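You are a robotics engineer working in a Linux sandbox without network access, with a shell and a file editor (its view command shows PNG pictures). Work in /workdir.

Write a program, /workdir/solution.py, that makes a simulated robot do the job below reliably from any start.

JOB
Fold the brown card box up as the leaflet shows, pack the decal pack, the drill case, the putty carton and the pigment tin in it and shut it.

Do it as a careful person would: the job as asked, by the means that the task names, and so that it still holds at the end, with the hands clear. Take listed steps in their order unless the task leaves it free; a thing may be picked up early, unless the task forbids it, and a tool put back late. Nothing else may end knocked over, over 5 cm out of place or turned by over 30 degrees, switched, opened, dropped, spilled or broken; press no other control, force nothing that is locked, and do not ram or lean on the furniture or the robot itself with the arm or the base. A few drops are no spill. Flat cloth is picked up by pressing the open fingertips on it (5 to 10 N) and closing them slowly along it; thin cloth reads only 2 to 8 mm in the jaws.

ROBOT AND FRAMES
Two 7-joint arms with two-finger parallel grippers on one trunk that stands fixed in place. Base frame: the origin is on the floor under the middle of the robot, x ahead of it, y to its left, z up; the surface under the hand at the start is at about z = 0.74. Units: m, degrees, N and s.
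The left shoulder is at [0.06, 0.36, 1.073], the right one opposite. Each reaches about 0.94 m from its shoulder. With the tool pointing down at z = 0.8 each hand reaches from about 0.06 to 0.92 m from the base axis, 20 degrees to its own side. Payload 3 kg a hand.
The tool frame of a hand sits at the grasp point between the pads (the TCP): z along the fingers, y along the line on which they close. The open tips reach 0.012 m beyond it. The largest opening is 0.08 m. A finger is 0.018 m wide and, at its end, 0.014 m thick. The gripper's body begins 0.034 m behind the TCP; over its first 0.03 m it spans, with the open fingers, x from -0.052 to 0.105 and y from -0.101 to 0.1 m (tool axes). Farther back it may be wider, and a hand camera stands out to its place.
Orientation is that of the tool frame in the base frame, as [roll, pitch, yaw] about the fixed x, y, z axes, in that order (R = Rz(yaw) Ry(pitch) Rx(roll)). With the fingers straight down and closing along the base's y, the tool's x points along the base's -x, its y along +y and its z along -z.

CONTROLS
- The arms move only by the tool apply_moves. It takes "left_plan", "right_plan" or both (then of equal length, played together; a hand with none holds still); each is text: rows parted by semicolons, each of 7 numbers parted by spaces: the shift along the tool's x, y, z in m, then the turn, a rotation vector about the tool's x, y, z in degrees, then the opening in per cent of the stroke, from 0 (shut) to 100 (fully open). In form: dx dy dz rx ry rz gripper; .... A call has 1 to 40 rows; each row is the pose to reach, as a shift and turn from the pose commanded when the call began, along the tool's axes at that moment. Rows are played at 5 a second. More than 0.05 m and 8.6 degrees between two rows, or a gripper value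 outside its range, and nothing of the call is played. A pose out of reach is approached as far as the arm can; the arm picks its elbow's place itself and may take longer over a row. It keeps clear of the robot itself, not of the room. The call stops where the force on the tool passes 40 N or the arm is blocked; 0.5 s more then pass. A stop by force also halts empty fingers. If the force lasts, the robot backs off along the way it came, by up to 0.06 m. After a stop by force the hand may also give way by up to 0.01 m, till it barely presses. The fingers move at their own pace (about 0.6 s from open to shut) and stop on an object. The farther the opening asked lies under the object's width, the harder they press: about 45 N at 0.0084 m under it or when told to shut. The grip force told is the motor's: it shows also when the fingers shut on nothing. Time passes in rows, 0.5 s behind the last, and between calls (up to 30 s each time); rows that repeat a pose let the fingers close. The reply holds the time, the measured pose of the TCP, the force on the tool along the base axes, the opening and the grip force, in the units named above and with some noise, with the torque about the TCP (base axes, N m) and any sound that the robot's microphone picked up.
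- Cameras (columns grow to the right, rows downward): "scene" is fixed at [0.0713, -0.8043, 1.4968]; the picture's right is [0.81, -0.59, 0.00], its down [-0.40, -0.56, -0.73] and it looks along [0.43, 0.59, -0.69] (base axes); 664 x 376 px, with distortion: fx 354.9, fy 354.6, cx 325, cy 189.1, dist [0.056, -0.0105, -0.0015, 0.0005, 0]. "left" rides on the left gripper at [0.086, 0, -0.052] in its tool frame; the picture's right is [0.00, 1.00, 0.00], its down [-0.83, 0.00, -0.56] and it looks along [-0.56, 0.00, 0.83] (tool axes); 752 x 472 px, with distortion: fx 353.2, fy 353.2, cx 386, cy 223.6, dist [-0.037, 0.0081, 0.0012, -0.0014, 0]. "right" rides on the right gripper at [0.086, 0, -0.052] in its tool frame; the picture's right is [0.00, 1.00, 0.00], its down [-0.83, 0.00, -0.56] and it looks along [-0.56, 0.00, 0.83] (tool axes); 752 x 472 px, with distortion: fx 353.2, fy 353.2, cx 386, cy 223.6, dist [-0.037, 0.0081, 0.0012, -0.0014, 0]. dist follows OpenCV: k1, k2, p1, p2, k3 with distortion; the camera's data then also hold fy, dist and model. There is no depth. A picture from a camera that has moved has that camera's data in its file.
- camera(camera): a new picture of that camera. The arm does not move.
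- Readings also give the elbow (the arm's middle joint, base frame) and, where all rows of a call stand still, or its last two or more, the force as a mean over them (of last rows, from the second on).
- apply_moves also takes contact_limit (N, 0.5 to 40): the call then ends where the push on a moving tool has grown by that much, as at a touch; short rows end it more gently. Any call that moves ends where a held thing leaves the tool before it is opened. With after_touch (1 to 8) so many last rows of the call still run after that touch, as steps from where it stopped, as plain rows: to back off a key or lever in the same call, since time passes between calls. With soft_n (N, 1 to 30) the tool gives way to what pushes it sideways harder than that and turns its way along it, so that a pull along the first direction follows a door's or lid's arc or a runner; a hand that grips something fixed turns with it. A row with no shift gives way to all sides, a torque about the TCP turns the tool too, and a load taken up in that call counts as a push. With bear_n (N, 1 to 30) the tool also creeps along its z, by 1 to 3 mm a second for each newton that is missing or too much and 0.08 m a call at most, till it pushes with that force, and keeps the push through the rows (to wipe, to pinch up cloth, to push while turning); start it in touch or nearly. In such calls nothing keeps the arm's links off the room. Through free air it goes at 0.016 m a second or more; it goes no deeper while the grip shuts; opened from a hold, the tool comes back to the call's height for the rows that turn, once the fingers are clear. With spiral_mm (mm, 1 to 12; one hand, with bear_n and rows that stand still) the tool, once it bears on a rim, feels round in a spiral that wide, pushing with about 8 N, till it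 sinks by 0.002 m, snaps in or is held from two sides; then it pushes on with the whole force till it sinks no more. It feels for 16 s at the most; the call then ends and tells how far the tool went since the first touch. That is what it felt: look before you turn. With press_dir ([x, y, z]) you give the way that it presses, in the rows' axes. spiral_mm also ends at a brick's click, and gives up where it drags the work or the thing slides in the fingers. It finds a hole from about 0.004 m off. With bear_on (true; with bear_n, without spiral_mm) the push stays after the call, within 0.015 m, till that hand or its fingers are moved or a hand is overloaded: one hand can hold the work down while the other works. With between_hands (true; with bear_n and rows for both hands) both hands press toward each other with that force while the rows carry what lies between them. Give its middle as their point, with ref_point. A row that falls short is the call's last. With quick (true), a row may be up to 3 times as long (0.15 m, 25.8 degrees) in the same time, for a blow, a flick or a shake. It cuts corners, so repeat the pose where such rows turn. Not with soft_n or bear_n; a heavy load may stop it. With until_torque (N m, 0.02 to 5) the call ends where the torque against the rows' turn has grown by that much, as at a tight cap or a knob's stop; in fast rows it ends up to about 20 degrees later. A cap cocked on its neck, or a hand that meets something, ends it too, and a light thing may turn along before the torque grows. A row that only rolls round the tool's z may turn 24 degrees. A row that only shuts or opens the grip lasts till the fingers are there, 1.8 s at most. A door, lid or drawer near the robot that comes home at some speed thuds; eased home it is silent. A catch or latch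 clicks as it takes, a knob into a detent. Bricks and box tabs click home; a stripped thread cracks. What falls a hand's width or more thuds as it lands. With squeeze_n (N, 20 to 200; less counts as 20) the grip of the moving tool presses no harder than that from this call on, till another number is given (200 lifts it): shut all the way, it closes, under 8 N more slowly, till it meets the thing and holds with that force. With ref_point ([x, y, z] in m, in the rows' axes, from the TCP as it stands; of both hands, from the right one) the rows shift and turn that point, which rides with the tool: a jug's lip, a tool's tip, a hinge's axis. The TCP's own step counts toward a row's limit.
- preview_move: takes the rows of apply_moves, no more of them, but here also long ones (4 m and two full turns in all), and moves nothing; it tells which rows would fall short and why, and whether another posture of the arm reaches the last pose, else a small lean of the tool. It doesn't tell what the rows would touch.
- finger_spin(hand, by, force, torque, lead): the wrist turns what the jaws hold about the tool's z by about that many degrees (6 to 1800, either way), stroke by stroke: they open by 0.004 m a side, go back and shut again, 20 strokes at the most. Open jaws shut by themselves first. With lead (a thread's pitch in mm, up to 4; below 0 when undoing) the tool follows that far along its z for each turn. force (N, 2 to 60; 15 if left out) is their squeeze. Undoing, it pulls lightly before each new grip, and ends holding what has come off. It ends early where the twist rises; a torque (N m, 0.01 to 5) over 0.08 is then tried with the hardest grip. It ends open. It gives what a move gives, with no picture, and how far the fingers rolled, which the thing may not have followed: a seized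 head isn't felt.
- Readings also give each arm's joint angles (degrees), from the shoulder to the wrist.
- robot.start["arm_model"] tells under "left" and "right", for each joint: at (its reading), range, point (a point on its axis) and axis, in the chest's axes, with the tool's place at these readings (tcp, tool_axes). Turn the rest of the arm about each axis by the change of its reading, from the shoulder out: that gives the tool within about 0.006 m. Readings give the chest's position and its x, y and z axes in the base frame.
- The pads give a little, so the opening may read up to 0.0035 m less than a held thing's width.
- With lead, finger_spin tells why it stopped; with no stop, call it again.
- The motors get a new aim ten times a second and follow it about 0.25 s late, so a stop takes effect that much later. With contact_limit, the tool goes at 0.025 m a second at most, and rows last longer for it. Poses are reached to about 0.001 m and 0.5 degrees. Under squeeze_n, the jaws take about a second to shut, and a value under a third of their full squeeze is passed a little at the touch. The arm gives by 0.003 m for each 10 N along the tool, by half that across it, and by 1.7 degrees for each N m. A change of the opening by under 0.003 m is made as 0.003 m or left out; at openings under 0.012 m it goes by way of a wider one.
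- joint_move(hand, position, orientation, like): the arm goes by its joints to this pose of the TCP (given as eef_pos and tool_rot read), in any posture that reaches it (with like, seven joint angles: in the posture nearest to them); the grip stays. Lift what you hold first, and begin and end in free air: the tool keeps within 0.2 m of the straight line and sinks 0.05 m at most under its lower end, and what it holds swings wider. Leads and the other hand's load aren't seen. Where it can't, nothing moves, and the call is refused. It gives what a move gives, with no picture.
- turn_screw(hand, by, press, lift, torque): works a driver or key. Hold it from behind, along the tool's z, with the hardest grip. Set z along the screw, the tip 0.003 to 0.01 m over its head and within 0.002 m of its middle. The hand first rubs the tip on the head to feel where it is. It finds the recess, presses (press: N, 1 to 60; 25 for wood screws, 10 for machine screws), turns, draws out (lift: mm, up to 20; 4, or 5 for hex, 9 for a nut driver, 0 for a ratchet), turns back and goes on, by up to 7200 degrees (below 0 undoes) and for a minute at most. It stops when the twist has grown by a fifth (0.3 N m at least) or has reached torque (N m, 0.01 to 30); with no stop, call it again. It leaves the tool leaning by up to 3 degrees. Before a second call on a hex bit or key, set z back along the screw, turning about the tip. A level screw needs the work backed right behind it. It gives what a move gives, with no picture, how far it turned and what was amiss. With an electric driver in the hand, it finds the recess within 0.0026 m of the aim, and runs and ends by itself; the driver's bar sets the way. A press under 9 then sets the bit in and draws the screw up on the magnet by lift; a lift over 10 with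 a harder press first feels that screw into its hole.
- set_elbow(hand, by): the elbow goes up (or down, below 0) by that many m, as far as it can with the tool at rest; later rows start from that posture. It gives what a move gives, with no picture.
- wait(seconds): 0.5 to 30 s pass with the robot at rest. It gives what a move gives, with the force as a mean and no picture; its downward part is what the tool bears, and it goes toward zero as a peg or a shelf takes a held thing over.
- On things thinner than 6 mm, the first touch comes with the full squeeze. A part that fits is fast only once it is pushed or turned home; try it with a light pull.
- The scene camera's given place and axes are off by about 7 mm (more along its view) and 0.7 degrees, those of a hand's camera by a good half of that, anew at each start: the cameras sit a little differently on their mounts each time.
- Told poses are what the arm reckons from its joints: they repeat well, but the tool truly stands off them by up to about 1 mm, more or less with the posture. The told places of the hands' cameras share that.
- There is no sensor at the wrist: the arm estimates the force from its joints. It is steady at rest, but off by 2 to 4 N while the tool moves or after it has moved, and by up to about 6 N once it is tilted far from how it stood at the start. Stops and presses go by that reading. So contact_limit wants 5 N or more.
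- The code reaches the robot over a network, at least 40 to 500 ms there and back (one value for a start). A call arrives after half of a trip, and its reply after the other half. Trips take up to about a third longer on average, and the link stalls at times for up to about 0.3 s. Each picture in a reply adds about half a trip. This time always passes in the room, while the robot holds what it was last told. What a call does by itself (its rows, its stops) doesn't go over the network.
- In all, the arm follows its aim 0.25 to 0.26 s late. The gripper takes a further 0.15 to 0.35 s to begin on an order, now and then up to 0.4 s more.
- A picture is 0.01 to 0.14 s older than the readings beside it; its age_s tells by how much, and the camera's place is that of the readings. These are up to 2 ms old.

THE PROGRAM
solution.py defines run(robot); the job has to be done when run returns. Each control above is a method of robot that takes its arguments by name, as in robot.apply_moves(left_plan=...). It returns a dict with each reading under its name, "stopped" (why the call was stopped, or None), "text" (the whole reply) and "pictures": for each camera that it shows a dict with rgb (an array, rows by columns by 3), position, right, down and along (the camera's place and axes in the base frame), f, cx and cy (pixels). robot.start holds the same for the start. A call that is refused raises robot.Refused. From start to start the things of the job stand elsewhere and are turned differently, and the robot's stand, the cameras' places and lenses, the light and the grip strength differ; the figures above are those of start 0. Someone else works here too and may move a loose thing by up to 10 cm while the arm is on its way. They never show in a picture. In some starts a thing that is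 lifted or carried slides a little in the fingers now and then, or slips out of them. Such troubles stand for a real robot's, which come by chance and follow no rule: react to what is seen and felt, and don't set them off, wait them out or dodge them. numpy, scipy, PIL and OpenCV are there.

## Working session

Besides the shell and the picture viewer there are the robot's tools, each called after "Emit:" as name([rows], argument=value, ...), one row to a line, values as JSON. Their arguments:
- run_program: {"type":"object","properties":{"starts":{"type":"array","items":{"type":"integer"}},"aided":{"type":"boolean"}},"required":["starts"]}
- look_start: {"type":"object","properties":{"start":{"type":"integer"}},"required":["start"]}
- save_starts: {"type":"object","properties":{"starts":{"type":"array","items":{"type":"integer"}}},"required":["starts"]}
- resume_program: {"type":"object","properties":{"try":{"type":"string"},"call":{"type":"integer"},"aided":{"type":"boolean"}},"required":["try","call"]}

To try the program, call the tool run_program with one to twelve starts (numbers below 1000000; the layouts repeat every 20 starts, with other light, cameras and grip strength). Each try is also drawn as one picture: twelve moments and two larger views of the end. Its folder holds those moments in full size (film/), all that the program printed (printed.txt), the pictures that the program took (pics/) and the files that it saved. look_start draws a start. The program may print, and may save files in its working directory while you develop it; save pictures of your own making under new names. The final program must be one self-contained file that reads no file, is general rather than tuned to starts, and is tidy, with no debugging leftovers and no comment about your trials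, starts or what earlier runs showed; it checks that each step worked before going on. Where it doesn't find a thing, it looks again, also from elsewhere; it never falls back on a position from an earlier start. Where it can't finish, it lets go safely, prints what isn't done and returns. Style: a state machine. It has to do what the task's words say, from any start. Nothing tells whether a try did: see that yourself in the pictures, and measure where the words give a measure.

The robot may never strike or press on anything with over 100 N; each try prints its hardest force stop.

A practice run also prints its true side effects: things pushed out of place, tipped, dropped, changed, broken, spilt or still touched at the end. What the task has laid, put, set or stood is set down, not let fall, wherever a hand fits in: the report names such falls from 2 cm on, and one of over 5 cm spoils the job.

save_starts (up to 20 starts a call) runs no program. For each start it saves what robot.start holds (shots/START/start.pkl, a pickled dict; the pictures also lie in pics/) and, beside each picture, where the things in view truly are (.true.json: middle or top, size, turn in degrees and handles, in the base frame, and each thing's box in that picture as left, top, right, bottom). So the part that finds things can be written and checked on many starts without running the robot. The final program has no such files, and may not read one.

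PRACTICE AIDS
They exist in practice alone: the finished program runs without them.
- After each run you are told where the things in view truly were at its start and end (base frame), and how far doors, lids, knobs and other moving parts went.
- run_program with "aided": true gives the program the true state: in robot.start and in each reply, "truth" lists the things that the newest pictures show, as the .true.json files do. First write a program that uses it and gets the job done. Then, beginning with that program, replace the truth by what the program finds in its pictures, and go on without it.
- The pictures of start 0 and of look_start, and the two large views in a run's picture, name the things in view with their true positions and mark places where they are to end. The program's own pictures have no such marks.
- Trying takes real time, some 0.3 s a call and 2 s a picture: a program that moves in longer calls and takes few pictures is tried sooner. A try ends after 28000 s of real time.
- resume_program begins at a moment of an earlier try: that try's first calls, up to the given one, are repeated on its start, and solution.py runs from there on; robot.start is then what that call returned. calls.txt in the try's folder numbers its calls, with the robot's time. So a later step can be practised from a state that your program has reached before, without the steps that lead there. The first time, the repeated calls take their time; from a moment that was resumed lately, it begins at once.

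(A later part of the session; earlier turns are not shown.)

```bash
cd /workdir && cat src/a_motion.py src/e_look.py src/dev.py e27.py e28.py lg.sh mk.sh
```

```text
import re
from collections import Counter, namedtuple
from itertools import product

import cv2
import numpy as np
from scipy.ndimage import distance_transform_edt, gaussian_filter1d, map_coordinates
from scipy.spatial.transform import Rotation

HANDS = ("left", "right")
OTHER = {"left": "right", "right": "left"}
SHOULDERS = {"left": np.array([60, 360]), "right": np.array([60, -360])}
TABLE = 740.0                   # all lengths are in mm, all angles in degrees


class Trouble(Exception):
    """A step did not work."""


def unit(v):
    v = np.asarray(v, float)
    return v / np.linalg.norm(v)


def cos(a):
    return np.cos(np.radians(a))


def sin(a):
    return np.sin(np.radians(a))


def turn(vector):
    """The rotation matrix of a rotation vector."""
    return Rotation.from_rotvec(np.asarray(vector, float), degrees=True).as_matrix()


def turn_of(matrix):
    return Rotation.from_matrix(matrix).as_rotvec(degrees=True)


def wrap(angle, period=360.0):
    return (angle + period / 2) % period - period / 2


class Way:
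    """A pose of the TCP to pass, with the opening, the length of the rows to it and a pause."""

    def __init__(self, point, axes, gap=None, step=45.0, rest=0):
        self.point, self.axes, self.gap, self.step, self.rest = point, axes, gap, step, rest


class Frame:
    """A place and a heading on the table top."""

    def __init__(self, x, y, yaw):
        self.x, self.y, self.yaw = x, y, yaw
        self.origin = np.array([x, y, TABLE])
        self.axes = turn((0, 0, yaw))

    def to_base(self, points):
        return self.origin + np.asarray(points, float) @ self.axes.T

    def from_base(self, points):
        return (np.asarray(points, float) - self.origin) @ self.axes

    def beside(self, x, y, yaw=0):
        """The frame that has this place and heading within this one."""
        return Frame(*self.to_base((x, y, 0))[:2], self.yaw + yaw)

    def near(self, other, distance):
        return np.linalg.norm(self.origin - other.origin) < distance

    def way(self, point, camera, lean=(0, 0), off=(0, 0), **how):
        """The way that brings a spot of the fingertips' plane to a point of this frame.

        camera: the side that the hand's camera is on; lean: how far the hand leans toward x and y;
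        off: the spot, from the middle between the tips.
        """
        x = unit((camera[0], camera[1], 0))
        z = np.array([0, 0, -1.0])
        tilt = turn((-lean[1], lean[0], 0))
        tcp = np.asarray(point, float) + tilt @ (-off[0], -off[1], 12)
        return Way(self.to_base(tcp), self.axes @ tilt @ np.stack([x, np.cross(z, x), z], 1), **how)


class Arms:
    """Turns ways into rows and keeps track of the poses commanded."""

    def __init__(self, robot):
        self.robot = robot
        self.reading = robot.start
        self.aim = {hand: self.pose(hand) for hand in HANDS}
        self.asked = {hand: min(80.0, self.gap(hand)) for hand in HANDS}
        self.heard = ""

    def pose(self, hand):
        angles = self.reading[hand + "_tool_rot"]
        return (1000 * np.array(self.reading[hand + "_eef_pos"]),
                Rotation.from_euler("xyz", angles, degrees=True).as_matrix())

    def tip(self, hand):
        point, axes = self.pose(hand)
        return point + 12 * axes[:, 2]

    def gap(self, hand):
        return 1000 * self.reading[hand + "_finger_gap"]

    def force(self, hand):
        return np.array(self.reading[hand + "_ft_force"])

    def rows(self, hand, ways):
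        point, axes = self.aim[hand]
        gap, rows = self.asked[hand], []
        for way in ways:
            gap = gap if way.gap is None else way.gap
            swing = turn_of(axes.T @ way.axes)
            n = max(1, int(np.ceil(max(np.linalg.norm(way.point - point) / way.step,
                                       np.linalg.norm(swing) / 8.3) - 1e-6)))
            rows += [(point + (way.point - point) * k / n, axes @ turn(swing * k / n), gap)
                     for k in range(1, n + 1)]
            rows += rows[-1:] * way.rest
            point, axes = way.point, way.axes
        return rows

    def plan(self, hand, rows):
        point, axes = self.aim[hand]
        return ";".join("%.5f %.5f %.5f %.3f %.3f %.3f %.1f"
                        % (*(axes.T @ (p - point) / 1000), *turn_of(axes.T @ r), gap / 0.8)
                        for p, r, gap in rows)

    def move(self, left=(), right=(), carrying=False, roughly=False, **options):
        """Plays the ways of one hand or of both; raises Trouble where they are cut short.

        Card that slides out from between the fingers also ends a call; the rest is then played.
        roughly: a hand in free air that comes as near as its arm can is near enough.
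        """
        rows = {hand: self.rows(hand, ways) for hand, ways in zip(HANDS, (left, right)) if ways}
        self.heard = ""
        while any(rows.values()):
            count = min(40, max(map(len, rows.values())))
            part = {hand: (rows[hand] + (rows[hand][-1:] or [self.at(hand)]) * count)[:count] for hand in rows}
            self.reading = self.robot.apply_moves(
                **{hand + "_plan": self.plan(hand, part[hand]) for hand in part}, **options)
            self.heard += self.reading["text"]
            stop = self.reading["stopped"] or ("out of reach" in self.reading["text"] and "out of reach")
            if stop:
                row = re.search(r"row (\d+).*left the tool", stop)
                done = min(count, int(row.group(1))) if row else count
                rest = {hand: self.at(hand) for hand in HANDS} | {hand: part[hand][done - 1] for hand in part}
                self.asked = {hand: rest[hand][2] for hand in HANDS}
                self.settle(*(HANDS if self.reading["stopped"] else part))
                if roughly and not self.reading["stopped"]:
                    return
                if carrying or not row:
                    raise Trouble("a move ended early (%s)" % stop.split(";")[0])
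                rows = {hand: self.rows(hand, [Way(*rest[hand], step=4)]) + rows.get(hand, [])[done:] for hand in HANDS}
                continue
            for hand in part:
                self.aim[hand], self.asked[hand] = part[hand][-1][:2], part[hand][-1][2]
                rows[hand] = rows[hand][count:]

    def at(self, hand):
        return (*self.aim[hand], self.asked[hand])

    def settle(self, *hands):
        """Takes the measured poses of free hands as the commanded ones."""
        for hand in hands:
            self.aim[hand] = self.pose(hand)

    def shifted(self, hand, by, **how):
        point, axes = self.aim[hand]
        return Way(point + np.asarray(by, float), axes, **how)

    def giving(self, hand, point):
        """How far the aim has to lie past a point for each newton of a push straight down on it."""
        back = SHOULDERS[hand] - point[:2]
        return np.r_[0.4 * unit(back), -1] * (0.27 + np.linalg.norm(back) / 2800)

    def untwist(self, hand):
        """Unwinds a shoulder or takes back an elbow that has wandered inward, the hand being high and in free air."""
        (point, axes), outward = self.pose(hand), 1 if hand == "left" else -1
        ahead = unit((point - 210 * axes[:, 2])[:2] - SHOULDERS[hand])
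        elbow = 1000 * np.array(self.reading[hand + "_elbow"][:2]) - SHOULDERS[hand]
        angles = self.reading[hand + "_joint angles"]
        if outward * (ahead[1] * elbow[0] - ahead[0] * elbow[1]) < 45 and abs(angles[2]) < 32:
            return
        heading = np.degrees(np.arctan2(-outward * ahead[1], ahead[0]))
        roll = wrap(heading - np.degrees(np.arctan2(outward * axes[1, 0], -axes[0, 0])) + 45) - 45
        try:
            self.reading = self.robot.joint_move(
                hand=hand, position=list(self.reading[hand + "_eef_pos"]), orientation=list(self.reading[hand + "_tool_rot"]),
                like=[float(angle) for angle in (heading, 15, 0, angles[3], 0, 40, roll)])
        except self.robot.Refused:
            return
        self.settle(hand)

    def wait(self, seconds):
        self.reading = self.robot.wait(seconds=seconds)


def outcome(step):
    """The panels that a step moves, each with the angle that it should leave and the range in which it may lie instead."""
    name, side = step
    wall = "side wall", side
    if name == "side crease":
        return {wall: (17, 0, 100)}
    if name == "side wall":
        return {wall: (87, 0, 120), ("back ear", side): (-14, -36, 20), ("front ear", side): (-14, -36, 20)}
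    if name.endswith("ear"):
        return {step: (94, -30, 130), wall: (87, 78, 96)}
    if name in ("front wall", "inner wall"):
        front, top, inner = (48, 48, 5) if name == "front wall" else (90, 79, 100)
        return {("front wall", 0): (front, 0, 90), ("wall top", 0): (top, 0, 100), ("inner wall", 0): (inner, 0, 105)} | {
            ("side wall", each): (88, 83, 91) for each in (-1, 1)}
    if name == "lid press":
        return {("back wall", 0): (88, 80, 92), ("lid", 0): (94, 60, 96)}
    if name == "lid":
        return {("back wall", 0): (88, 30, 92), step: (93, 0, 96), ("flap", 0): (87, 10, 100)}
    return {step: {"wing": (100, 0, 130), "flap": (52, 0, 100), "back wall": (41, 0, 90)}[name]} if step in PANELS else {}


class Eyes:
    """Takes the pictures and keeps what they have shown: the panels' angles and where the things to pack lie."""

    def __init__(self, robot, arms):
        self.robot, self.arms = robot, arms
        self.fixes, self.groups = {hand: np.zeros(6) for hand in HANDS}, []
        self.angles = dict.fromkeys(PANELS, 0.0)
        self.things, self.store = {}, None      # store: about the middle of the board

    def view(self, picture, hand, carrying=False):
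        return View(picture, hand, {each: (self.arms.pose(each), self.arms.gap(each)) for each in HANDS}, self.fixes, carrying)

    def look(self, *hands, carrying=False):
        return [self.view(self.robot.camera(camera=hand)["pictures"][hand], hand, carrying) for hand in hands]

    def expected(self, loose):
        return self.angles | {key: limits[0] for key, limits in loose.items()}

    def sure_part(self, loose):
        """The card without the edges of the panels that may lie at any angle."""
        return Card(self.expected(loose),
                    [member for key, (_, low, high) in loose.items() if high - low > 20 for member in family(key)])

    def locate(self, views, box, loose):
        """The frame of the box if it shows near this one, else None. Reads the angles of the loose panels."""
        card = self.sure_part(loose)
        box = vote(views, vote(views, box, card, 22, 6)[0], card, 4, 1.5)[0]
        guesses = [read_angles(views, box, start, loose) for start in (self.expected(loose), self.angles)]
        angles = read_angles(views, box, max(guesses, key=lambda guess: guess[1])[0], loose)[0]
        card, found = Card(angles), []
        for view in views:
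            own = box if len(self.groups) > 1 else vote([view], box, card, 14, 2)[0]
            own, total, mean = vote([view], own, card, 4, 1.5)
            if total > 6 and mean > 0.105:
                found.append((view, edge_marks(view, own, card)))
        if not found:
            return None
        self.angles = angles
        if len(found) < 2 or len(self.groups) > 6:
            return fit([(box, found)])[0]
        if len(self.groups) == 1 and not loose and self.groups[0][0].near(box, 12):
            found += self.groups.pop()[1]
        groups = self.groups + [(box, found)]
        self.groups = [(frame, marks) for frame, (_, marks) in zip(fit(groups, HANDS), groups)]
        return self.groups[-1][0]

    def search(self, views, box, loose):
        """The frame of the box if it shows anywhere around this one, else None."""
        card, shifts = self.sure_part(loose), np.arange(-120, 121, 48)
        trials = [vote(views, Frame(box.x + x, box.y + y, box.yaw + yaw), card, 25, 6)
                  for x, y, yaw in product(shifts, shifts, range(-36, 37, 12))]
        trials = [vote(views, frame, card, 6, 3) for frame, _, _ in sorted(trials, key=lambda trial: -trial[1])[:12]]
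        return self.locate(views, max(trials, key=lambda trial: trial[1])[0], loose)

    def sight(self, views, box, table):
        """Notes where the things to pack show in these pictures. Gives the names of those that do."""
        def possible(view, frame):
            hidden = card.hides(box.from_base([frame.to_base((0, 0, 21))]), box.from_base(view.eye))[0]
            return not hidden and (self.store is None or frame.near(self.store, 190) or table.clearance(frame.origin[None])[0] > 0)

        card, seen = Card(self.angles), []
        for name in ITEMS:
            known = [self.things[name].frame] if name in self.things else []
            found = [(*fit_solid(view, frame, Solid(name, FLOOR if in_box(box, frame) else BOARD)), view) for view in views
                     for frame in colour_spots(view, name) + known if possible(view, frame)]
            frame, score, view = max(found, key=lambda each: each[1], default=(None, 0, None))
            if score > (0.4 if known and frame and not frame.near(known[0], 25) else 0.24):
                solid = Solid(name, support_under(view, frame, Solid(name, BOARD), box))
                self.things[name] = Thing(fit_solid(view, frame, solid)[0], solid)
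                seen.append(name)
            if self.store is None and len(self.things) > 1:
                self.store = Frame(*np.mean([thing.frame.origin[:2] for thing in self.things.values()], 0), 0)
        return seen


import pickle
np.set_printoptions(precision=1, suppress=True, linewidth=200)
SHORT = {'right side': 'S+', 'left side': 'S-', 'right back ear': 'eb+', 'left back ear': 'eb-', 'right front ear': 'ef+',
         'left front ear': 'ef-', 'front wall': 'F', 'wall top': 'T', 'inner wall': 'I', 'back wall': 'B', 'lid': 'L',
         'right lid wing': 'w+', 'left lid wing': 'w-', 'lid flap': 'fl'}


class Spy:
    """Wraps the robot: logs replies, keeps the truth and the pictures."""

    def __init__(s, robot):
        s.robot, s.start, s.Refused, s.T, s.seen, s.pics, s.n = robot, robot.start, robot.Refused, {}, [], [], 0
        s.state, s.log, s.tag = {}, [], ''
        s.note(robot.start)
        for h in HANDS:
            if h in robot.start.get('pictures', {}): s.keep(robot.start, h)

    def note(s, r):
        s.seen = []
        for t in r.get('truth') or []:
            n = t['name'].replace('brown card box ', ''); s.T[n] = t; s.seen.append(n)
        if 'left_eef_pos' in r: s.state = {k: v for k, v in r.items() if k not in ('pictures', 'text', 'truth')}

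    def keep(s, r, cam):
        p = dict(r['pictures'][cam]); p.update(cam=cam, state=s.state, truth=r.get('truth'), tag='%d %s' % (s.n, s.tag), **{k: s.__dict__.get(k) for k in ('done', 'box', 'tried', 'fixes')}); p['all'] = dict(s.T)
        s.pics.append(p)

    def say(s, *a): s.log.append(' '.join(map(str, a)))

    def __getattr__(s, name):
        def call(**a):
            r = getattr(s.robot, name)(**a); s.n += 1; s.note(r)
            if name == 'camera': s.keep(r, a['camera'])
            else:
                extra = [l[:130] for l in r['text'].split('\n') if l and not l.startswith(('time_s', 'left_', 'right_', 'chest', 'left joints', 'right joints'))
                         and 'changed by as much' not in l and 'stops so far' not in l]
                if extra: s.say('   >>', s.n, extra)
            return r
        return call

    def save(s):
        pickle.dump(s.pics, open('views.pkl', 'wb')); open('log.txt', 'w').write('\n'.join(s.log) + '\n')

    def frame(s):
        t = s.T['brown card box']; f = Frame(1000 * t['centre'][0], 1000 * t['centre'][1], t['yaw'])
        P = np.array([f.from_base(1000 * np.array(s.T[n]['centre'])) for n in ('brown card box', 'lid', 'lid flap', 'back wall', 'front wall', 'wall top', 'inner wall') if n in s.seen] or [(0, 0, 0)])
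        if np.ptp(P[:, 1]) < 90: return f
        k, c = np.polyfit(P[:, 1], P[:, 0], 1)
        return Frame(*f.to_base((c, 0, 0))[:2], f.yaw - np.clip(np.degrees(k), -.5, .5))

    def show(s, tag, arms, box, hands=HANDS):
        o = '#%d %.0fs %s' % (s.n, arms.reading['time_s'], tag)
        last = s.__dict__.setdefault('last', {})
        for h in hands:
            now = np.r_[arms.tip(h), arms.gap(h), arms.force(h) / 2]
            if h not in last or np.abs(now - last[h]).max() > 1.6:
                last[h] = now
                o += ' %s%s g%.0f F%s' % (h[0], box.from_base(arms.tip(h)).round(0).astype(int), arms.gap(h), (box.axes.T @ arms.force(h)).round(0).astype(int))
        for n in SHORT:
            if n in s.seen and abs(s.T[n]['now'] - last.get(n, 0)) > 1.9:
                last[n] = s.T[n]['now']; o += ' %s=%.0f' % (SHORT[n], last[n])
        if 'brown card box' in s.seen:
            b = s.T['brown card box']; t = s.frame(); now = np.r_[box.from_base(t.origin)[:2], wrap(t.yaw - box.yaw)]
            if np.abs(now - last.get('box', 99)).max() > 1.1 or b['tilt'] > 2:
                last['box'] = now; o += ' | box %s %s' % (now, b['tilt'] or '')
        if 'box leaflet' in s.T:
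            now = 1000 * np.array(s.T['box leaflet']['centre'][:2])
            if np.abs(now - last.setdefault('leaf', now)).max() > 2: o += ' !!LEAFLET %s' % (now - last['leaf']); last['leaf'] = now
        s.say(o.replace('   ', ' ').replace('  ', ' ').replace('[ ', '['))


LR = {1: 'right ', -1: 'left ', 0: ''}
STOP = ''


def hinge_name(k):
    return {'side wall': LR[k[1]] + 'side', 'wing': LR[k[1]] + 'lid wing', 'flap': 'lid flap'}.get(k[0], LR[k[1]] + k[0])


class Dev(Job):
    """The job with a log; the truth is only logged."""

    def __init__(s, robot):
        s.spy = Spy(robot); Job.__init__(s, s.spy)
        for name in ('survey', 'find_box', 'place', 'hold', 'grip', 'fold', 'pick', 'put', 'shut', 'back_off', 'leave'):
            def wrapped(name=name):
                s.spy.tag = '%s %s' % (name, s.todo[:1]); s.spy.done = list(s.done)
                if s.todo and s.todo[0][0] == STOP: return 'end'
                if name in ('fold', 'pick', 'shut', 'back_off', 'leave'): s.spy.say('==', s.spy.tag, s.box and np.int32([s.box.x, s.box.y, s.box.yaw]))
                try: return getattr(Job, name)(s)
                except Trouble as e: s.spy.say('!!', e); s.box and s.hands.note('trouble'); raise
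            setattr(s, name, wrapped)

    def look(s, *hands):
        s.spy.box, s.spy.tried, s.spy.fixes = s.box and (s.box.x, s.box.y, s.box.yaw), s.tried, dict(s.eyes.fixes)
        before = [list(s.arms.reading[h + '_joint angles']) for h in hands]; views = Job.look(s, *hands)
        for h, q in zip(hands, before):
            if abs(q[2] - s.arms.reading[h + '_joint angles'][2]) > 3: s.spy.say('untwist', h, np.int32(q), np.int32(s.arms.reading[h + '_joint angles']))
        return views

    def locate(s, views, widely=False):
        ok = Job.locate(s, views, widely); s.hands.note(s.spy.tag.split()[0] + ' seen' * ok + ' !!LOST' * (not ok))
        bad = ['%s %.0f/%.0f' % (SHORT[hinge_name(k)], s.eyes.angles[k], s.spy.T[hinge_name(k)]['now']) for k in (outcome(s.todo[0]) if s.tried else ())
               if hinge_name(k) in s.spy.seen and abs(s.eyes.angles[k] - s.spy.T[hinge_name(k)]['now']) > 4]
        if bad: s.spy.say('  misread', *bad)
        return ok

    def made(s, step):
        ok = Job.made(s, step)
        if not ok: s.spy.say('!! not made', step, s.clicks, {SHORT[hinge_name(k)]: round(s.eyes.angles[k]) for k in outcome(step)})
        return ok

    def sight(s):
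        seen = Job.sight(s); o = ''
        for n in seen:
            if n in s.spy.T:
                t, e = s.spy.T[n], s.eyes.things[n]
                o += ' %s%s%.0f z%d/%.0f' % (n[:3], e.frame.from_base(1000 * np.array(t['centre']))[:2].round(), 0 if e.solid.round else wrap(t['yaw'] - e.frame.yaw, 180), e.solid.support, 1000 * t['foot_top_z'][0] - 740)
        s.spy.say('  sight', o.replace('.', '') or seen); return seen


def run(robot):
    d = Dev(robot)
    try: d.run()
    finally: d.spy.save()

OFF = (0, -2, 0)
def run(robot):
    spy = Spy(robot); arms = Arms(spy); h = Folder(arms)
    spy.camera(camera='left'); spy.camera(camera='right')
    h.box = spy.frame().beside(*OFF); h.note('start')
    F, T, I = (spy.T.get(n, {}).get('now', 0) for n in ('front wall', 'wall top', 'inner wall'))
    try:
        h.front_wall(F, F + T + I); h.move(left=[h.watch('left', 70)]); h.note('rest')
        h.inner_wall(); h.note('inner')
        h.move(left=[h.front(-3.6, 75, 0), h.front(-3.6, 60, 0, step=5)]); h.note('over')
        for z in (54, 50, 46, 43): h.move(left=[h.front(-3.6, z, 0, step=2, rest=2)]); h.note('press'); spy.say([spy.T.get(n, {}).get('now') for n in ('wall top', 'inner wall')])
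        h.move(left=[h.front(-3.6, 80, 0)]); arms.wait(10); spy.camera(camera='left'); spy.say([spy.T.get(n, {}).get('now') for n in ('wall top', 'inner wall')])
    except Trouble as e: spy.say('!!', e); h.note('trouble')
    finally: print('\n'.join(spy.log))
#!/bin/sh
# lg.sh RUN START [tail]
grep -v ^fit runs/$1_start$2/log.txt | sed 's/ (the readings are from.*//; s/the force on the tool passed its limit at//' | cut -c1-200 | tail -${3:-200}
#!/bin/sh
cat src/[a-f]_*.py src/dev.py $1 > solution.py
```

```bash
cd /workdir && sed -n '/def front_wall/,/def inner_wall/p' src_073/c_fold.py; cat src/e_card.py src/d_plan.py
```

```text
    def front_wall(self):
        """Lifts the inner wall, grips it, swings the front wall up by it and rolls it over once."""
        at, way = self.pad((0, -71.5), (0, -1), (1, 0)), self.front
        clear = self.feel_table("left", at, 119)
        self.move(left=[at(103, clear, step=2.8)]
                  + [at(s, clear + z) for s, z in ((102.5, 2.5), (101.7, 8), (100, 16), (97, 25), (92.5, 35), (86, 44))])
        self.note('lifted')
        self.move(left=[at(115, 42, step=15), at(115, 5, step=15), at(114, clear + 0.5, step=2.5), at(103, clear + 0.5, step=6)]
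                  + [at(*p) for p in ((101.5, 8), (99, 18), (95, 29), (88.5, 41), (80, 53), (68, 62), (56, 64))]
                  + [at(57, 45, step=10), at(61, 21, step=10)]
                  + [way(63, 20, gap, 0, gap / 2) for gap in (64, 48, 32, 16)] + [way(54.5, 19, 0, rest=3)])
        self.note('gripped')
        if not 1.0 < self.arms.gap("left") < 6:
            raise Trouble("the inner wall is not in the fingers")
        arc = [way(56.5 * cos(a + 6) - 10.5 * sin(a / 2), 1.5 + 56.5 * sin(a + 6) + 10.5 * cos(a / 2), 0, -a / 2)
               for a in (8, 18, 30, 42, 54, 64)]
        self.move(left=arc)
        self.move(left=[Way(arc[-1].point, arc[-1].axes, 50, rest=2), way(10, 72, 50, 0, 25)]
                  + [way(s, z, 50, 0, 25, step=step) for s, z, step in
                     ((-5, 76, 10), (-19, 73, 10), (-26, 65, 8), (-28, 55, 8), (-27, 48, 8))])
        self.arms.wait(2.5)
        self.note('rolled')
        self.move(left=[way(s, z, 50, 0, 25, step=15) for s, z in ((-25, 70), (-10, 95), (40, 115))])

    def inner_wall(self):


def both(line):
    return [line, [(-x, y) for x, y in line]]


def panel_table():
    """Each panel of the flat blank: its parent, the two ends of its crease and its cut edges."""
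    panels = {
        ("front wall", 0): (None, [(92, -71.5), (-92, -71.5)], both([(92, -71.5), (92, -124.7)])),
        ("wall top", 0): (("front wall", 0), [(90, -124.7), (-90, -124.7)], both([(90, -124.7), (89, -132)])),
        ("inner wall", 0): (("wall top", 0), [(89, -132), (-89, -132)], both([(89, -132), (86, -182), (68, -182)])
                            + both([(66, -186), (34, -186)]) + [[(32, -182), (-32, -182)]]),
        ("back wall", 0): (None, [(-92, 71.5), (92, 71.5)], both([(92, 71.5), (92, 125)])),
        ("lid", 0): (("back wall", 0), [(-87, 125), (87, 125)], []),
        ("flap", 0): (("lid", 0), [(-82, 257), (82, 257)], [[(82, 257), (81, 282), (71, 303.5), (-71, 303.5), (-81, 282), (-82, 257)]])}
    for side in (-1, 1):
        def flipped(line, end=1):
            return [(side * x, end * y) for x, y in line]

        panels["side wall", side] = None, flipped([(91.5, 68.3), (91.5, -68.3)])[::side], [flipped([(144.5, -68.3), (144.5, 68.3)])]
        panels["wing", side] = ("lid", 0), flipped([(87, 252), (87, 131)])[::side], [
            flipped([(87, 131), (110, 148), (126, 171), (132, 190), (132, 236), (87, 252)])]
        for name, end in (("back ear", 1), ("front ear", -1)):
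            panels[name, side] = ("side wall", side), flipped([(94.5, 68.3), (143.5, 68.3)], end)[::side * end], [
                flipped([(94.5, 68.3), (94.5, 127.5), (133.5, 127.5), (143.5, 107.5), (143.5, 68.3)], end)]
    return panels


def pieces_of(lines, height=1.5, length=19):
    """The middles and directions of short pieces of level lines."""
    lines = [np.c_[line, np.full(len(line), height)] for line in lines]
    pieces = [(a + (b - a) * (k + 0.5) / n, unit(b - a)) for line in lines for a, b in zip(line, line[1:])
              for n in [round(np.linalg.norm(b - a) / length)] for k in range(n)]
    return np.array(pieces).reshape(-1, 2, 3).transpose(1, 0, 2)


def outline_of(key):
    _, crease, cuts = PANELS[key]
    corners = crease + sum(cuts, []) + sum((other[1] for other in PANELS.values() if other[0] == key), [])
    return cv2.convexHull(np.float32(corners))[:, 0].astype(float)


def family(key):
    """A panel and all that hang on it."""
    return [key] + [child for other in PANELS if PANELS[other][0] == key for child in family(other)]


UP = np.array([0, 0, 1.0])
PANELS = panel_table()
OUTLINES = {key: outline_of(key) for key in PANELS} | {None: np.array([(92, 72), (-92, 72), (-92, -72), (92, -72)], float)}
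PIECES = {key: (pieces_of([crease]), pieces_of(cuts)) for key, (_, crease, cuts) in PANELS.items()}
SLOTS = pieces_of(both([(32, -64.5), (68, -64.5)]), 3)


class Card:
    """The card with its panels at given angles, in the frame of the box; those that are unsure don't count as edges."""

    radius = 170

    def __init__(self, angles, unsure=(), bent=()):
        self.unsure, self.flat = unsure, {key: abs(angles[key]) < 10 and key not in bent for key in PANELS}
        self.places = {None: (np.eye(3), np.zeros(3))}
        for key, (parent, crease, _) in PANELS.items():
            first, last = np.c_[crease, (1.5, 1.5)]
            axes, shift = self.places[parent]
            folded = axes @ turn(angles[key] * unit(last - first))
            self.places[key] = folded, shift + (axes - folded) @ first

    def lines(self, eye):
        """The pieces of edges that show from eye: their middles, directions and whether they are flat creases."""
        found = [(*SLOTS, False)]
        for key in PANELS:
            if key in self.unsure:
                continue
            (axes, shift), (crease, (middles, alongs)) = self.places[key], PIECES[key]
            seen, out = (eye - shift) @ axes, alongs[:, [1, 0, 2]] * (1, -1, 0)
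            out *= np.sign((out[:, :2] * (middles[:, :2] - OUTLINES[key].mean(0))).sum(1, keepdims=True))
            behind = (out * (seen - middles)).sum(1, keepdims=True) < 0.05 * np.linalg.norm(seen - middles, axis=1, keepdims=True)
            found.append((shift + (middles + behind * 1.5 * np.sign(seen[2]) * UP) @ axes.T, alongs @ axes.T, False))
            faces, flat = np.array([axes[:, 2], self.places[PANELS[key][0]][0][:, 2]]), self.flat[key]
            middles = shift + crease[0] @ axes.T
            inside = all(faces @ (eye - middles[0]) > 0)
            if inside or not flat:
                corner = 1.5 * faces.sum(0) / max(1 + faces[0] @ faces[1], 0.5) * (1 if inside else -0.8)
                found.append((middles + corner, crease[1] @ axes.T, flat))
        middles, alongs = (np.vstack([part[k] for part in found]) for k in (0, 1))
        shown = ~self.hides(middles, eye)
        return middles[shown], alongs[shown], np.concatenate([np.full(len(part[0]), part[2]) for part in found])[shown]

    def hides(self, points, eye):
        hidden = np.zeros(len(points), bool)
        for key, (axes, shift) in self.places.items():
            near, far, outline = (points - shift) @ axes, (eye - shift) @ axes, OUTLINES[key]
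            share = (1.5 - near[:, 2]) / (far[2] - near[:, 2] + 1e-9)
            hits, sides = (near + share[:, None] * (far - near))[:, None, :2] - outline, np.roll(outline, -1, 0) - outline
            hidden |= (share > 0.004) & (share < 1) & (sides[:, 0] * hits[..., 1] > sides[:, 1] * hits[..., 0]).all(1)
        return hidden

    @staticmethod
    def image(view):
        return view.logs

    @staticmethod
    def evidence(colour, flat):
        """A flat crease is a faint dark line; an edge is any sharp step or line."""
        step = 3.1 * (gaussian_filter1d(colour, 2.4, 1, order=1) - gaussian_filter1d(colour, 7, 1, order=1))
        edge = np.sqrt((step ** 2 + (9 * gaussian_filter1d(colour, 3, 1, order=2)) ** 2).mean(2))
        edge = gaussian_filter1d(edge / (edge + 0.025), 1.5)
        dark = 36 * gaussian_filter1d(colour.mean(2), 6, order=2)
        return np.where(flat[:, None], 0.4 * dark / (np.abs(dark) + 0.015), edge - gaussian_filter1d(edge, 12))


def profiles(view, frame, shape, reach):
    """How much each piece of a shape's edges looks like an edge or a crease at offsets across it, in steps of half a mm.

    Gives the middles of the pieces that the picture shows, their pixels, the pixel step of 1 mm across them and the evidence.
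    """
    middles, alongs, flat = shape.lines(frame.from_base(view.eye))
    first, pixels, last = (view.pixels(frame.to_base(middles + k * alongs)) for k in (-7, 0, 7))
    run = last - first
    length = np.linalg.norm(run, axis=1, keepdims=True) + 1e-9
    size = np.linalg.norm(frame.to_base(middles) - view.eye, axis=1, keepdims=True) / view.picture["f"]
    across = run[:, ::-1] * (1, -1) / length / size
    offsets = np.arange(-reach - 8, reach + 8.1, 0.5)
    spots = pixels[:, None, None] + run[:, None, None] * np.linspace(-0.55, 0.55, 9)[:, None, None] + across[:, None, None] * offsets[:, None]
    values, shown = view.read(shape.image(view), spots)
    evidence = shape.evidence(values.mean(1), flat) * shown.all(1)
    good = shown[:, :, len(offsets) // 2].all(1) & (length * size > 4)[:, 0]
    return middles[good], pixels[good], across[good], evidence[good, 16:-16]


def vote(views, frame, shape, reach, swing):
    """The frame within reach and swing of this one at which a shape's edges show best, with their summed and mean evidence."""
    shifts = np.linspace(-reach, reach, 21)
    moves = np.stack(np.meshgrid(shifts, shifts, np.linspace(-swing, swing, 11)), -1).reshape(-1, 3)
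    span = int(reach + shape.radius * np.radians(swing) + 3)
    found = [profiles(view, frame, shape, span) for view in views]
    pivot, score = np.vstack([part[0] for part in found] + [[0, 0, 0]]).mean(0), np.zeros(len(moves))
    for view, (middles, pixels, across, evidence) in zip(views, found):
        steps = (1, 0, 0), (0, 1, 0), np.radians(np.cross(UP, middles - pivot))
        slopes = np.array([((view.pixels(frame.to_base(middles + step)) - pixels) * across).sum(1) for step in steps])
        places = np.rint(2 * (span + moves @ np.nan_to_num(slopes / (across ** 2).sum(1)))).astype(int)
        score += evidence[np.arange(len(evidence)), np.clip(places, 0, 4 * span)].sum(1)
    x, y, yaw = moves[score.argmax()]
    return (Frame(*frame.to_base(pivot + (x, y, 0) - turn((0, 0, yaw)) @ pivot)[:2], frame.yaw + yaw),
            score.max(), score.max() / max(sum(len(part[0]) for part in found), 1))


def edge_marks(view, frame, shape, reach=3):
    """The marks for fit() of the edges that show within reach of where the shape has them."""
    middles, pixels, across, evidence = profiles(view, frame, shape, reach)
    peak = np.clip(evidence.argmax(1), 1, 4 * reach - 1)
    before, top, after = (evidence[np.arange(len(peak)), peak + k] for k in (-1, 0, 1))
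    off = peak / 2 - reach + 0.25 * (after - before) / np.maximum(2 * top - before - after, 1e-9)
    found = (top > 0.05) & (top >= before) & (top >= after)
    return middles[found], (pixels + across * off[:, None])[found], (across / (across ** 2).sum(1, keepdims=True))[found]


def support(views, box, angles, bent):
    """How well the pictures bear out the card with its panels at these angles. Edges that fall together count once."""
    card, total = Card(angles, bent=bent), 0
    for view in views:
        middles, pixels, across, evidence = profiles(view, box, card, 1)
        normals, apart = across / (across ** 2).sum(1, keepdims=True), pixels[None] - pixels[:, None]
        beside, along = (np.abs((apart * way[:, None]).sum(2)) for way in (normals, normals[:, ::-1] * (1, -1)))
        shared = np.clip(2 - beside / 2, 0, 1) * np.clip(1 - along / 19, 0, 1) * (np.abs(normals @ across.T) > 0.9)
        raised = np.interp(middles[:, 2], (5, 20), (0, 1))      # a raised edge stands out; a flat one may be a mere shadow
        gains = np.minimum(evidence.mean(1), 0.11 + 0.14 * raised) - 0.03 - 0.06 * raised
        total += np.sum(gains / np.maximum(shared.sum(1) - 0.2, 1))
    return total


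def read_angles(views, box, angles, loose):
    """The angles that the pictures bear out best, the loose panels being tried one after the other, and their support."""
    def score(trial):
        return support(views, box, trial, loose) - sum(0.3 * min(abs(trial[key] - loose[key][0]) / 25, 1) for key in loose)

    for key, (_, low, high) in loose.items():
        angles = max((angles | {key: angle} for angle in np.r_[angles[key], np.arange(low, high + 1, 3)]), key=score)
        angles = max((angles | {key: angles[key] + change} for change in (0, -1, 1, -2, 2)), key=score)
    return angles, score(angles)


BASE = Frame(0, 0, 0)
MIDDLE = np.array([0, 58, 0])
LID = [(x * side, y) for side in (-1, 1) for x, y in ((92, -72), (92, 0), (92, 72), (132, 185), (132, 236), (70, 302))] + [
    (0, y) for y in range(-72, 303, 62)]
STRIP = LID + [(x * side, y) for side in (-1, 1) for x, y in ((45, -185), (86, -182), (50, -130), (105, -128))]
BLANK = STRIP + [(x * side, y) for side in (-1, 1) for x, y in ((135, -127), (144, -108), (144, -55), (144, 0), (144, 55), (144, 108))]
STEPS = [("side crease", 1), ("side wall", 1), ("side crease", -1), ("side wall", -1),
         ("back ear", -1), ("back ear", 1), ("front ear", 1), ("front ear", -1),
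         ("front wall", 0), ("inner wall", 0), ("wing", 1), ("wing", -1), ("flap", 0), ("back wall", 0)]


def needs(step, side):
    """The spots of the box's frame that have to be free for a step, and those over which each wrist comes."""
    tray = LID + [(x, -170) for x in (-90, 0, 90)]
    if step == "side crease":
        return BLANK + [(side * 245, 30), (side * 245, 75), (side * 165, 160)], {"right": [(side * 155, 52)], "left": [(0, -140)]}
    if step == "side wall":
        return BLANK + [(side * 192, 10), (side * 192, 45), (0, -240)], {"right": [(side * 122, 25)], "left": [(0, -207)]}
    if step == "back ear":
        return STRIP + [(side * 205, 100), (side * 205, 160), (0, -240)], {"right": [(side * 145, 115)], "left": [(0, -207)]}
    if step == "front ear":
        return STRIP + [(side * 205, -100), (side * 205, -160)], {"right": [(0, 260)], "left": [(side * 145, -115)]}
    if step in ("front wall", "inner wall"):
        return STRIP + [(0, -210)], {"right": [(0, 260)], "left": [(0, 32)]}
    if step == "wing":
        return tray + [(side * 200, 195), (side * 200, 235)], {"right": [(side * 190, 215), (0, 215)], "left": [(0, -60)]}
    return tray + [(0, 380)], {"right": [(0, 215), (0, 400)], "left": [(-50, 0), (0, -220)]}


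def spread(x, y, yaw, spots):
    """Where spots of the box come to lie for many places of it at once."""
    x, y, yaw = (np.asarray(value, float)[..., None] for value in (x, y, yaw))
    along, across = np.array(spots, float).T
    return np.stack([x + cos(yaw) * along - sin(yaw) * across, y + sin(yaw) * along + cos(yaw) * across], -1)


def strain(hand, spots):
    """By how much spots are too near to a shoulder or too far from it."""
    reach = np.linalg.norm(spots - SHOULDERS[hand], axis=-1)
    return np.maximum(np.maximum(310 - reach, reach - 765), 0)


def work_place(table, box, steps):
    """A place for the box that suits the first of these steps and, less so, the next; None where it lies well enough."""
    def cost(step, *place):
        room, wrists = needs(*step)
        borne = [(60, -72), (60, 72), (50, -150), (50, 170)] + [(step[1] * 140, 55)] * (step[0] == "side crease")
        tight = np.maximum(18 - table.clearance(spread(*place, room)).min(-1), 0)
        over = np.maximum(12 - table.inside(spread(*place, borne)).min(-1), 0)
        reach = sum(strain(hand, spread(*place, wrists[hand])).max(-1) for hand in HANDS)
        return (tight ** 2 + over ** 2) / 10 + (reach / 6) ** 2 + (wrap(place[2] - 183) / 13) ** 4

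    x, y, yaw = places = np.meshgrid(np.arange(340, 700, 5), np.arange(-380, 40, 10), np.arange(162, 205, 3))
    first = cost(steps[0], *places)
    if cost(steps[0], box.x, box.y, box.yaw) < first.min() + 4:
        return None
    costs = 3 * first + sum(np.minimum(cost(step, *places), 6) for step in steps[1:5] if step in STEPS)
    costs += (np.hypot(x - box.x, y - box.y) / 120) ** 2 + (np.hypot(x - 530, y + 130) / 120) ** 2 + ((yaw - 182) / 12) ** 2
    return Frame(*(values.flat[costs.argmin()] for values in places))


def first_wall(table, box):
    """The side wall that is easiest to fold where the blank lies, and the hand for it."""
    def cost(hand, side):
        place, end = (box.x, box.y, box.yaw), end_of(hand, box.yaw)
        room = table.clearance(spread(*place, [(side * 245, 30 * end), (side * 245, 75 * end)]))
        wrists = {hand: [(side * 155, 52 * end), (side * 65, 25 * end)], OTHER[hand]: [(side * -30, -140 * end), (0, -207 * end)]}
        reach = sum(strain(each, spread(*place, wrists[each])).max() for each in HANDS)
        return 3 * max(18 - room.min(), 0) + reach / 2 + 15 * (hand == "left") + 2 * (side * cos(box.yaw) > 0)

    return min(product(HANDS, (1, -1)), key=lambda choice: cost(*choice))


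def slide_plan(table, box, place, sides):
    """How to take the card to a new place by a side wall: the hand, the wall and the frames to pass.

    The frames lie on a bow that keeps the card off the things around.
    """
    first, last, best = box.to_base(MIDDLE)[:2], place.to_base(MIDDLE)[:2], (np.inf,)
    swing = wrap(place.yaw - box.yaw)
    outline = [(x, y) for x, y in BLANK if not (y < 130 and abs(x) > 110 and np.sign(x) in sides)]
    for swing in [swing] + [swing - 360 * np.sign(swing)] * int(abs(swing) > 150):
        for bow in product(range(-120, 121, 20), repeat=2):
            length = np.linalg.norm(last - first) + 3 * np.linalg.norm(bow) + 3.3 * abs(swing)
            steps = np.linspace(0, 1, int(length / 22) + 3)
            yaws = box.yaw + swing * steps
            middles = first + np.outer(steps, last - first) + np.outer(4 * steps * (1 - steps), bow)
            poses = *(middles - spread(0, 0, yaws, [MIDDLE[:2]])[:, 0]).T, yaws
            tight = np.maximum(15 - table.clearance(spread(*poses, outline)).min(1), 0)
            over = np.maximum(60 - table.inside(middles), 0)
            for hand, side in product(HANDS, sides):
                reach = strain(hand, spread(*poses, [(side * 92, 0)])[:, 0])
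                body = np.maximum(-table.clearance(spread(*poses, [(side * 190, 0)])[:, 0]), 0) * (side * cos(yaws) < 0)
                cost = np.sum(tight ** 2 + over ** 2 + body ** 2 + (reach / 2) ** 2) + length + 100 * (hand == "left") - side
                if cost < best[0]:
                    best = cost, hand, side, [Frame(*pose) for pose in zip(*poses)][1:]
    return best[1:]
```

```bash
cd /workdir && for s in 43 49 58; do echo "=== $s"; grep -v ^fit runs/077_start$s/log.txt | sed 's/ (the readings are from.*//; s/the force on the tool passed its limit at//' | awk '/== fold \[\(.front wall/{f=1} f' | head -34 | cut -c1-190; done
```

```text
=== 43
== fold [('front wall', 0)] [ 492 -224  191]
#124 335s lag 0.7 table 0.9 l[0 -151 3] g80 F[0 -1 7]
#126 340s lifted l[-1 -122 45] g80 F[-1 -10 1] r[1 201 5] g80 F[0 7 17] T=27 I=21 | box [0.1 2.3 0. ] 
#128 345s pushed l[-1 -98 48] g80 F[0 -7 2] T=34 I=41
#129 348s gripped l[0 -134 37] g3 F[0 3 -3] F=6 T=40 I=28
#131 353s swung l[0 -61 89] g3 F[-1 -4 0] F=87 T=15 I=7
#133 359s rolled l[0 -11 52] g50 F[0 -1 10] F=91 T=74 I=35
#136 365s fold seen l[0 -73 190] g80 F[1 -1 -1] r[0 196 5] g80 F[0 3 18] F=51 T=40 I=17 | box [-0.2 -1.8 0.3] 
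  misread T 49/40 I 4/17
== fold [('inner wall', 0)] [ 493 -227  191]
#137 378s down l[0 -60 16] g42 F[0 1 3] S-=90 ef+=90 ef-=90 F=89 T=97 I=49
#138 380s shut l[-1 -65 16] g20 F[1 1 2] T=85 I=80
#139 383s more l[-1 -66 16] g19 F[2 -1 10] T=82 I=84
#140 385s more l[-1 -66 16] g19 F[4 -4 16]
#141 386s more T=79 I=87
#142 387s more l[-1 -66 16] g18 F[5 -7 22]
   >> 145 ['stopped in row 2 (right hand):  40 N
!! a move ended early (stopped in row 2 (right hand):  40 N
#145 393s trouble l[1 -66 89] g80 F[-1 -1 2] r[-1 191 6] g80 F[1 -2 1] F=52 T=52 I=53 | box [1.9 -8.3 0.8] 
== back_off [('inner wall', 0)] [ 493 -227  191]
#151 405s find_box seen l[-3 -63 191] g80 F[0 -2 0] r[-1 197 171] g80 F[1 -2 0] S-=88 | box [0.1 -1.6 0.3] 
  misread T 15/52 I 96/53
!! not made ('inner wall', 0) 0 {'F': 53, 'T': 15, 'I': 96, 'S-': 87, 'S+': 89}
#155 419s hold seen l[0 -71 190] g80 F[-1 1 1] r[0 196 5] g80 F[-2 -2 20]
== fold [('inner wall', 0)] [ 490 -222  192]
   >> 156 ['stopped in row 26 (left hand):  45 N
!! a move ended early (stopped in row 26 (left hand):  45 N
#156 426s trouble l[-1 -55 53] g50 F[1 -4 6] r[-1 197 5] g80 F[1 -1 4] ef+=93 ef-=92 T=67
== back_off [('inner wall', 0)] [ 490 -222  192]
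#162 438s find_box seen l[0 -71 190] g80 F[0 0 -3] r[1 189 170] g80 F[-1 -1 1] ef+=95 ef-=95 F=46 T=52 L=2
  misread F 51/46 T 4/52 I 96/53
!! not made ('inner wall', 0) 0 {'F': 51, 'T': 4, 'I': 96, 'S-': 87, 'S+': 89}
#166 454s hold seen r[-1 197 5] g80 F[-2 -3 18]
== fold [('inner wall', 0)] [ 491 -223  192]
=== 49
== fold [('front wall', 0)] [ 435 -180  179]
#129 280s lag 0.2 table 1.0 l[-2 -151 3] g80 F[0 0 10]
#131 283s lifted l[-2 -122 46] g80 F[-2 -9 4] r[1 198 5] g80 F[-3 3 21] F=3 T=28 I=18 | box [-0.8 2.3 -0.2] 
#133 288s pushed l[-2 -99 53] g80 F[-2 -2 5] F=1 T=19 I=57
#134 290s gripped l[-2 -136 37] g2 F[-3 0 1]
#136 294s swung l[-1 -60 93] g2 F[-1 -4 10] F=85 T=9 I=18
#138 300s rolled l[-1 -11 51] g50 F[1 -1 7] ef-=91 T=27 I=98
#141 306s fold seen l[1 -73 190] g80 F[-1 -1 1] F=48 T=12 I=54 | box [0.1 -0.3 0.5] 
  misread T 58/12 I 6/54
== fold [('inner wall', 0)] [ 435 -184  178]
#142 317s down l[-1 -61 15] g42 F[-1 3 3] S-=88 ef+=90 F=88 T=23 I=122
#143 319s shut l[-2 -69 15] g9 F[-2 -1 4] F=91 T=57
#144 322s more l[-2 -69 15] g9 F[1 -3 11]
#145 323s more l[-2 -69 15] g9 F[3 -6 18] T=59
#146 324s more l[-2 -69 15] g9 F[4 -8 23]
#147 325s more I=120
   >> 150 ['stopped in row 5 (right hand):  50 N
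!! a move ended early (stopped in row 5 (right hand):  50 N
#150 330s trouble l[-2 -69 113] g80 F[-2 0 0] r[2 187 8] g80 F[0 -1 0] ef-=89 F=52 T=32 I=71 B=-2 L=3 | box [12. -12.1 3.2] 
== back_off [('inner wall', 0)] [ 435 -184  178]
#155 338s find_box seen l[-14 -57 190] g80 F[-2 1 0] r[-3 203 171] g80 F[-3 -2 -2] I=68 L=5 | box [0.4 1. 0.6] 1
  misread T 18/32 I 77/68
!! not made ('inner wall', 0) 0 {'F': 55, 'T': 18, 'I': 77, 'S-': 87, 'S+': 89}
#159 349s hold seen l[-1 -73 190] g80 F[-2 3 2] r[1 194 5] g80 F[-2 -4 21] L=3 | box [-0.1 -1.1 0.3] 1
== fold [('inner wall', 0)] [ 424 -174  181]
   >> 160 ['stopped in row 26 (left hand):  49 N
!! a move ended early (stopped in row 26 (left hand):  49 N
#160 355s trouble l[-1 -57 52] g64 F[0 2 2] r[1 195 5] g80 F[0 0 3] ef+=92 F=44 T=40 I=80 | box [-1.3 -0.1 0.1] 1
== back_off [('inner wall', 0)] [ 424 -174  181]
#166 365s find_box seen l[1 -70 190] g80 F[-2 1 2] r[-1 191 170] g80 F[1 -3 0] ef-=94 T=33 I=68 L=5 | box [0.1 0.5 0.7] 1
  misread T 20/33 I 78/68
!! not made ('inner wall', 0) 0 {'F': 46, 'T': 20, 'I': 78, 'S-': 88, 'S+': 89}
#170 378s hold seen r[1 194 5] g80 F[-1 0 21] | box [0.3 -2.4 0.6] 1
== fold [('inner wall', 0)] [ 425 -176  181]
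=== 58
== fold [('front wall', 0)] [ 566 -180  185]
#118 289s lag 1.0 table 0.8 l[0 -151 2] g80 F[0 -4 8]
#120 293s lifted l[0 -122 45] g80 F[0 -9 3] r[1 200 5] g80 F[-4 2 18] F=2 T=27 I=18 | box [0.8 2.7 -0. ] 
#122 298s pushed l[0 -98 46] g80 F[-1 -3 0] F=5 T=20 I=48
#123 300s gripped l[1 -134 37] g3 F[1 1 -1]
#125 305s swung l[0 -60 89] g3 F[1 -4 1] F=86 T=8 I=16 | box [-0.6 3.9 -0.5] 1
#127 311s rolled l[0 -9 52] g50 F[-1 0 7] F=90 T=31 I=92
#130 317s fold seen l[3 -73 191] g80 F[0 -2 0] F=50 T=15 I=50 | box [1.3 -0.1 0.4] 
  misread T 61/15 I 0/50
== fold [('inner wall', 0)] [ 568 -183  184]
   >> 131 ['stopped in row 31 (right hand):  40 N
!! a move ended early (stopped in row 31 (right hand):  40 N
#131 328s trouble l[1 -58 17] g43 F[0 -1 0] r[1 195 5] g80 F[-1 -1 0] ef+=90 ef-=89 F=87 T=24 I=108 | box [1.6 -5.1 0.3] 
== back_off [('inner wall', 0)] [ 568 -183  184]
#138 342s find_box seen l[-2 -70 191] g80 F[0 0 2] r[1 190 170] g80 F[-1 -2 0] F=51 T=15 I=57 | box [0.5 -0.3 0.1] 
  misread T 60/15 I 7/57
!! not made ('inner wall', 0) 0 {'F': 49, 'T': 60, 'I': 7, 'S-': 84, 'S+': 88}
#143 358s hold seen l[1 -70 190] g80 F[0 -1 1] r[-1 196 5] g80 F[-6 -3 21]
== fold [('front wall', 0)] [ 568 -184  184]
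#145 366s pushed l[0 -79 85] g80 F[-1 -2 0]
#146 369s gripped l[0 -119 75] g5 F[1 -4 4] F=30 I=49
#148 374s swung l[0 -60 91] g5 F[1 -4 6] F=72 I=45
#150 380s rolled l[0 -10 50] g49 F[1 2 5] S-=89 F=76 T=23 I=99
#153 386s fold seen l[1 -72 189] g80 F[0 -1 0] F=51 T=15 I=57
  misread T 60/15 I 7/57
== fold [('inner wall', 0)] [ 568 -185  184]
#154 397s down l[0 -57 18] g44 F[-2 9 4] F=83 T=19 I=111
#155 400s shut l[2 -60 17] g42 F[-1 16 1] r[0 192 5] g80 F[-2 -7 23] T=11 I=120 B=-7 L=5 | box [2.6 -4.1 0.6] 2
#156 402s more l[2 -60 15] g41 F[0 14 5] F=85
#157 404s more l[2 -60 15] g41 F[3 12 12]
#158 405s more
#159 406s more l[2 -61 15] g41 F[4 10 17]
   >> 161 ['stopped in row 10 (right hand):  46 N
!! a move ended early (stopped in row 10 (right hand):  46 N
```

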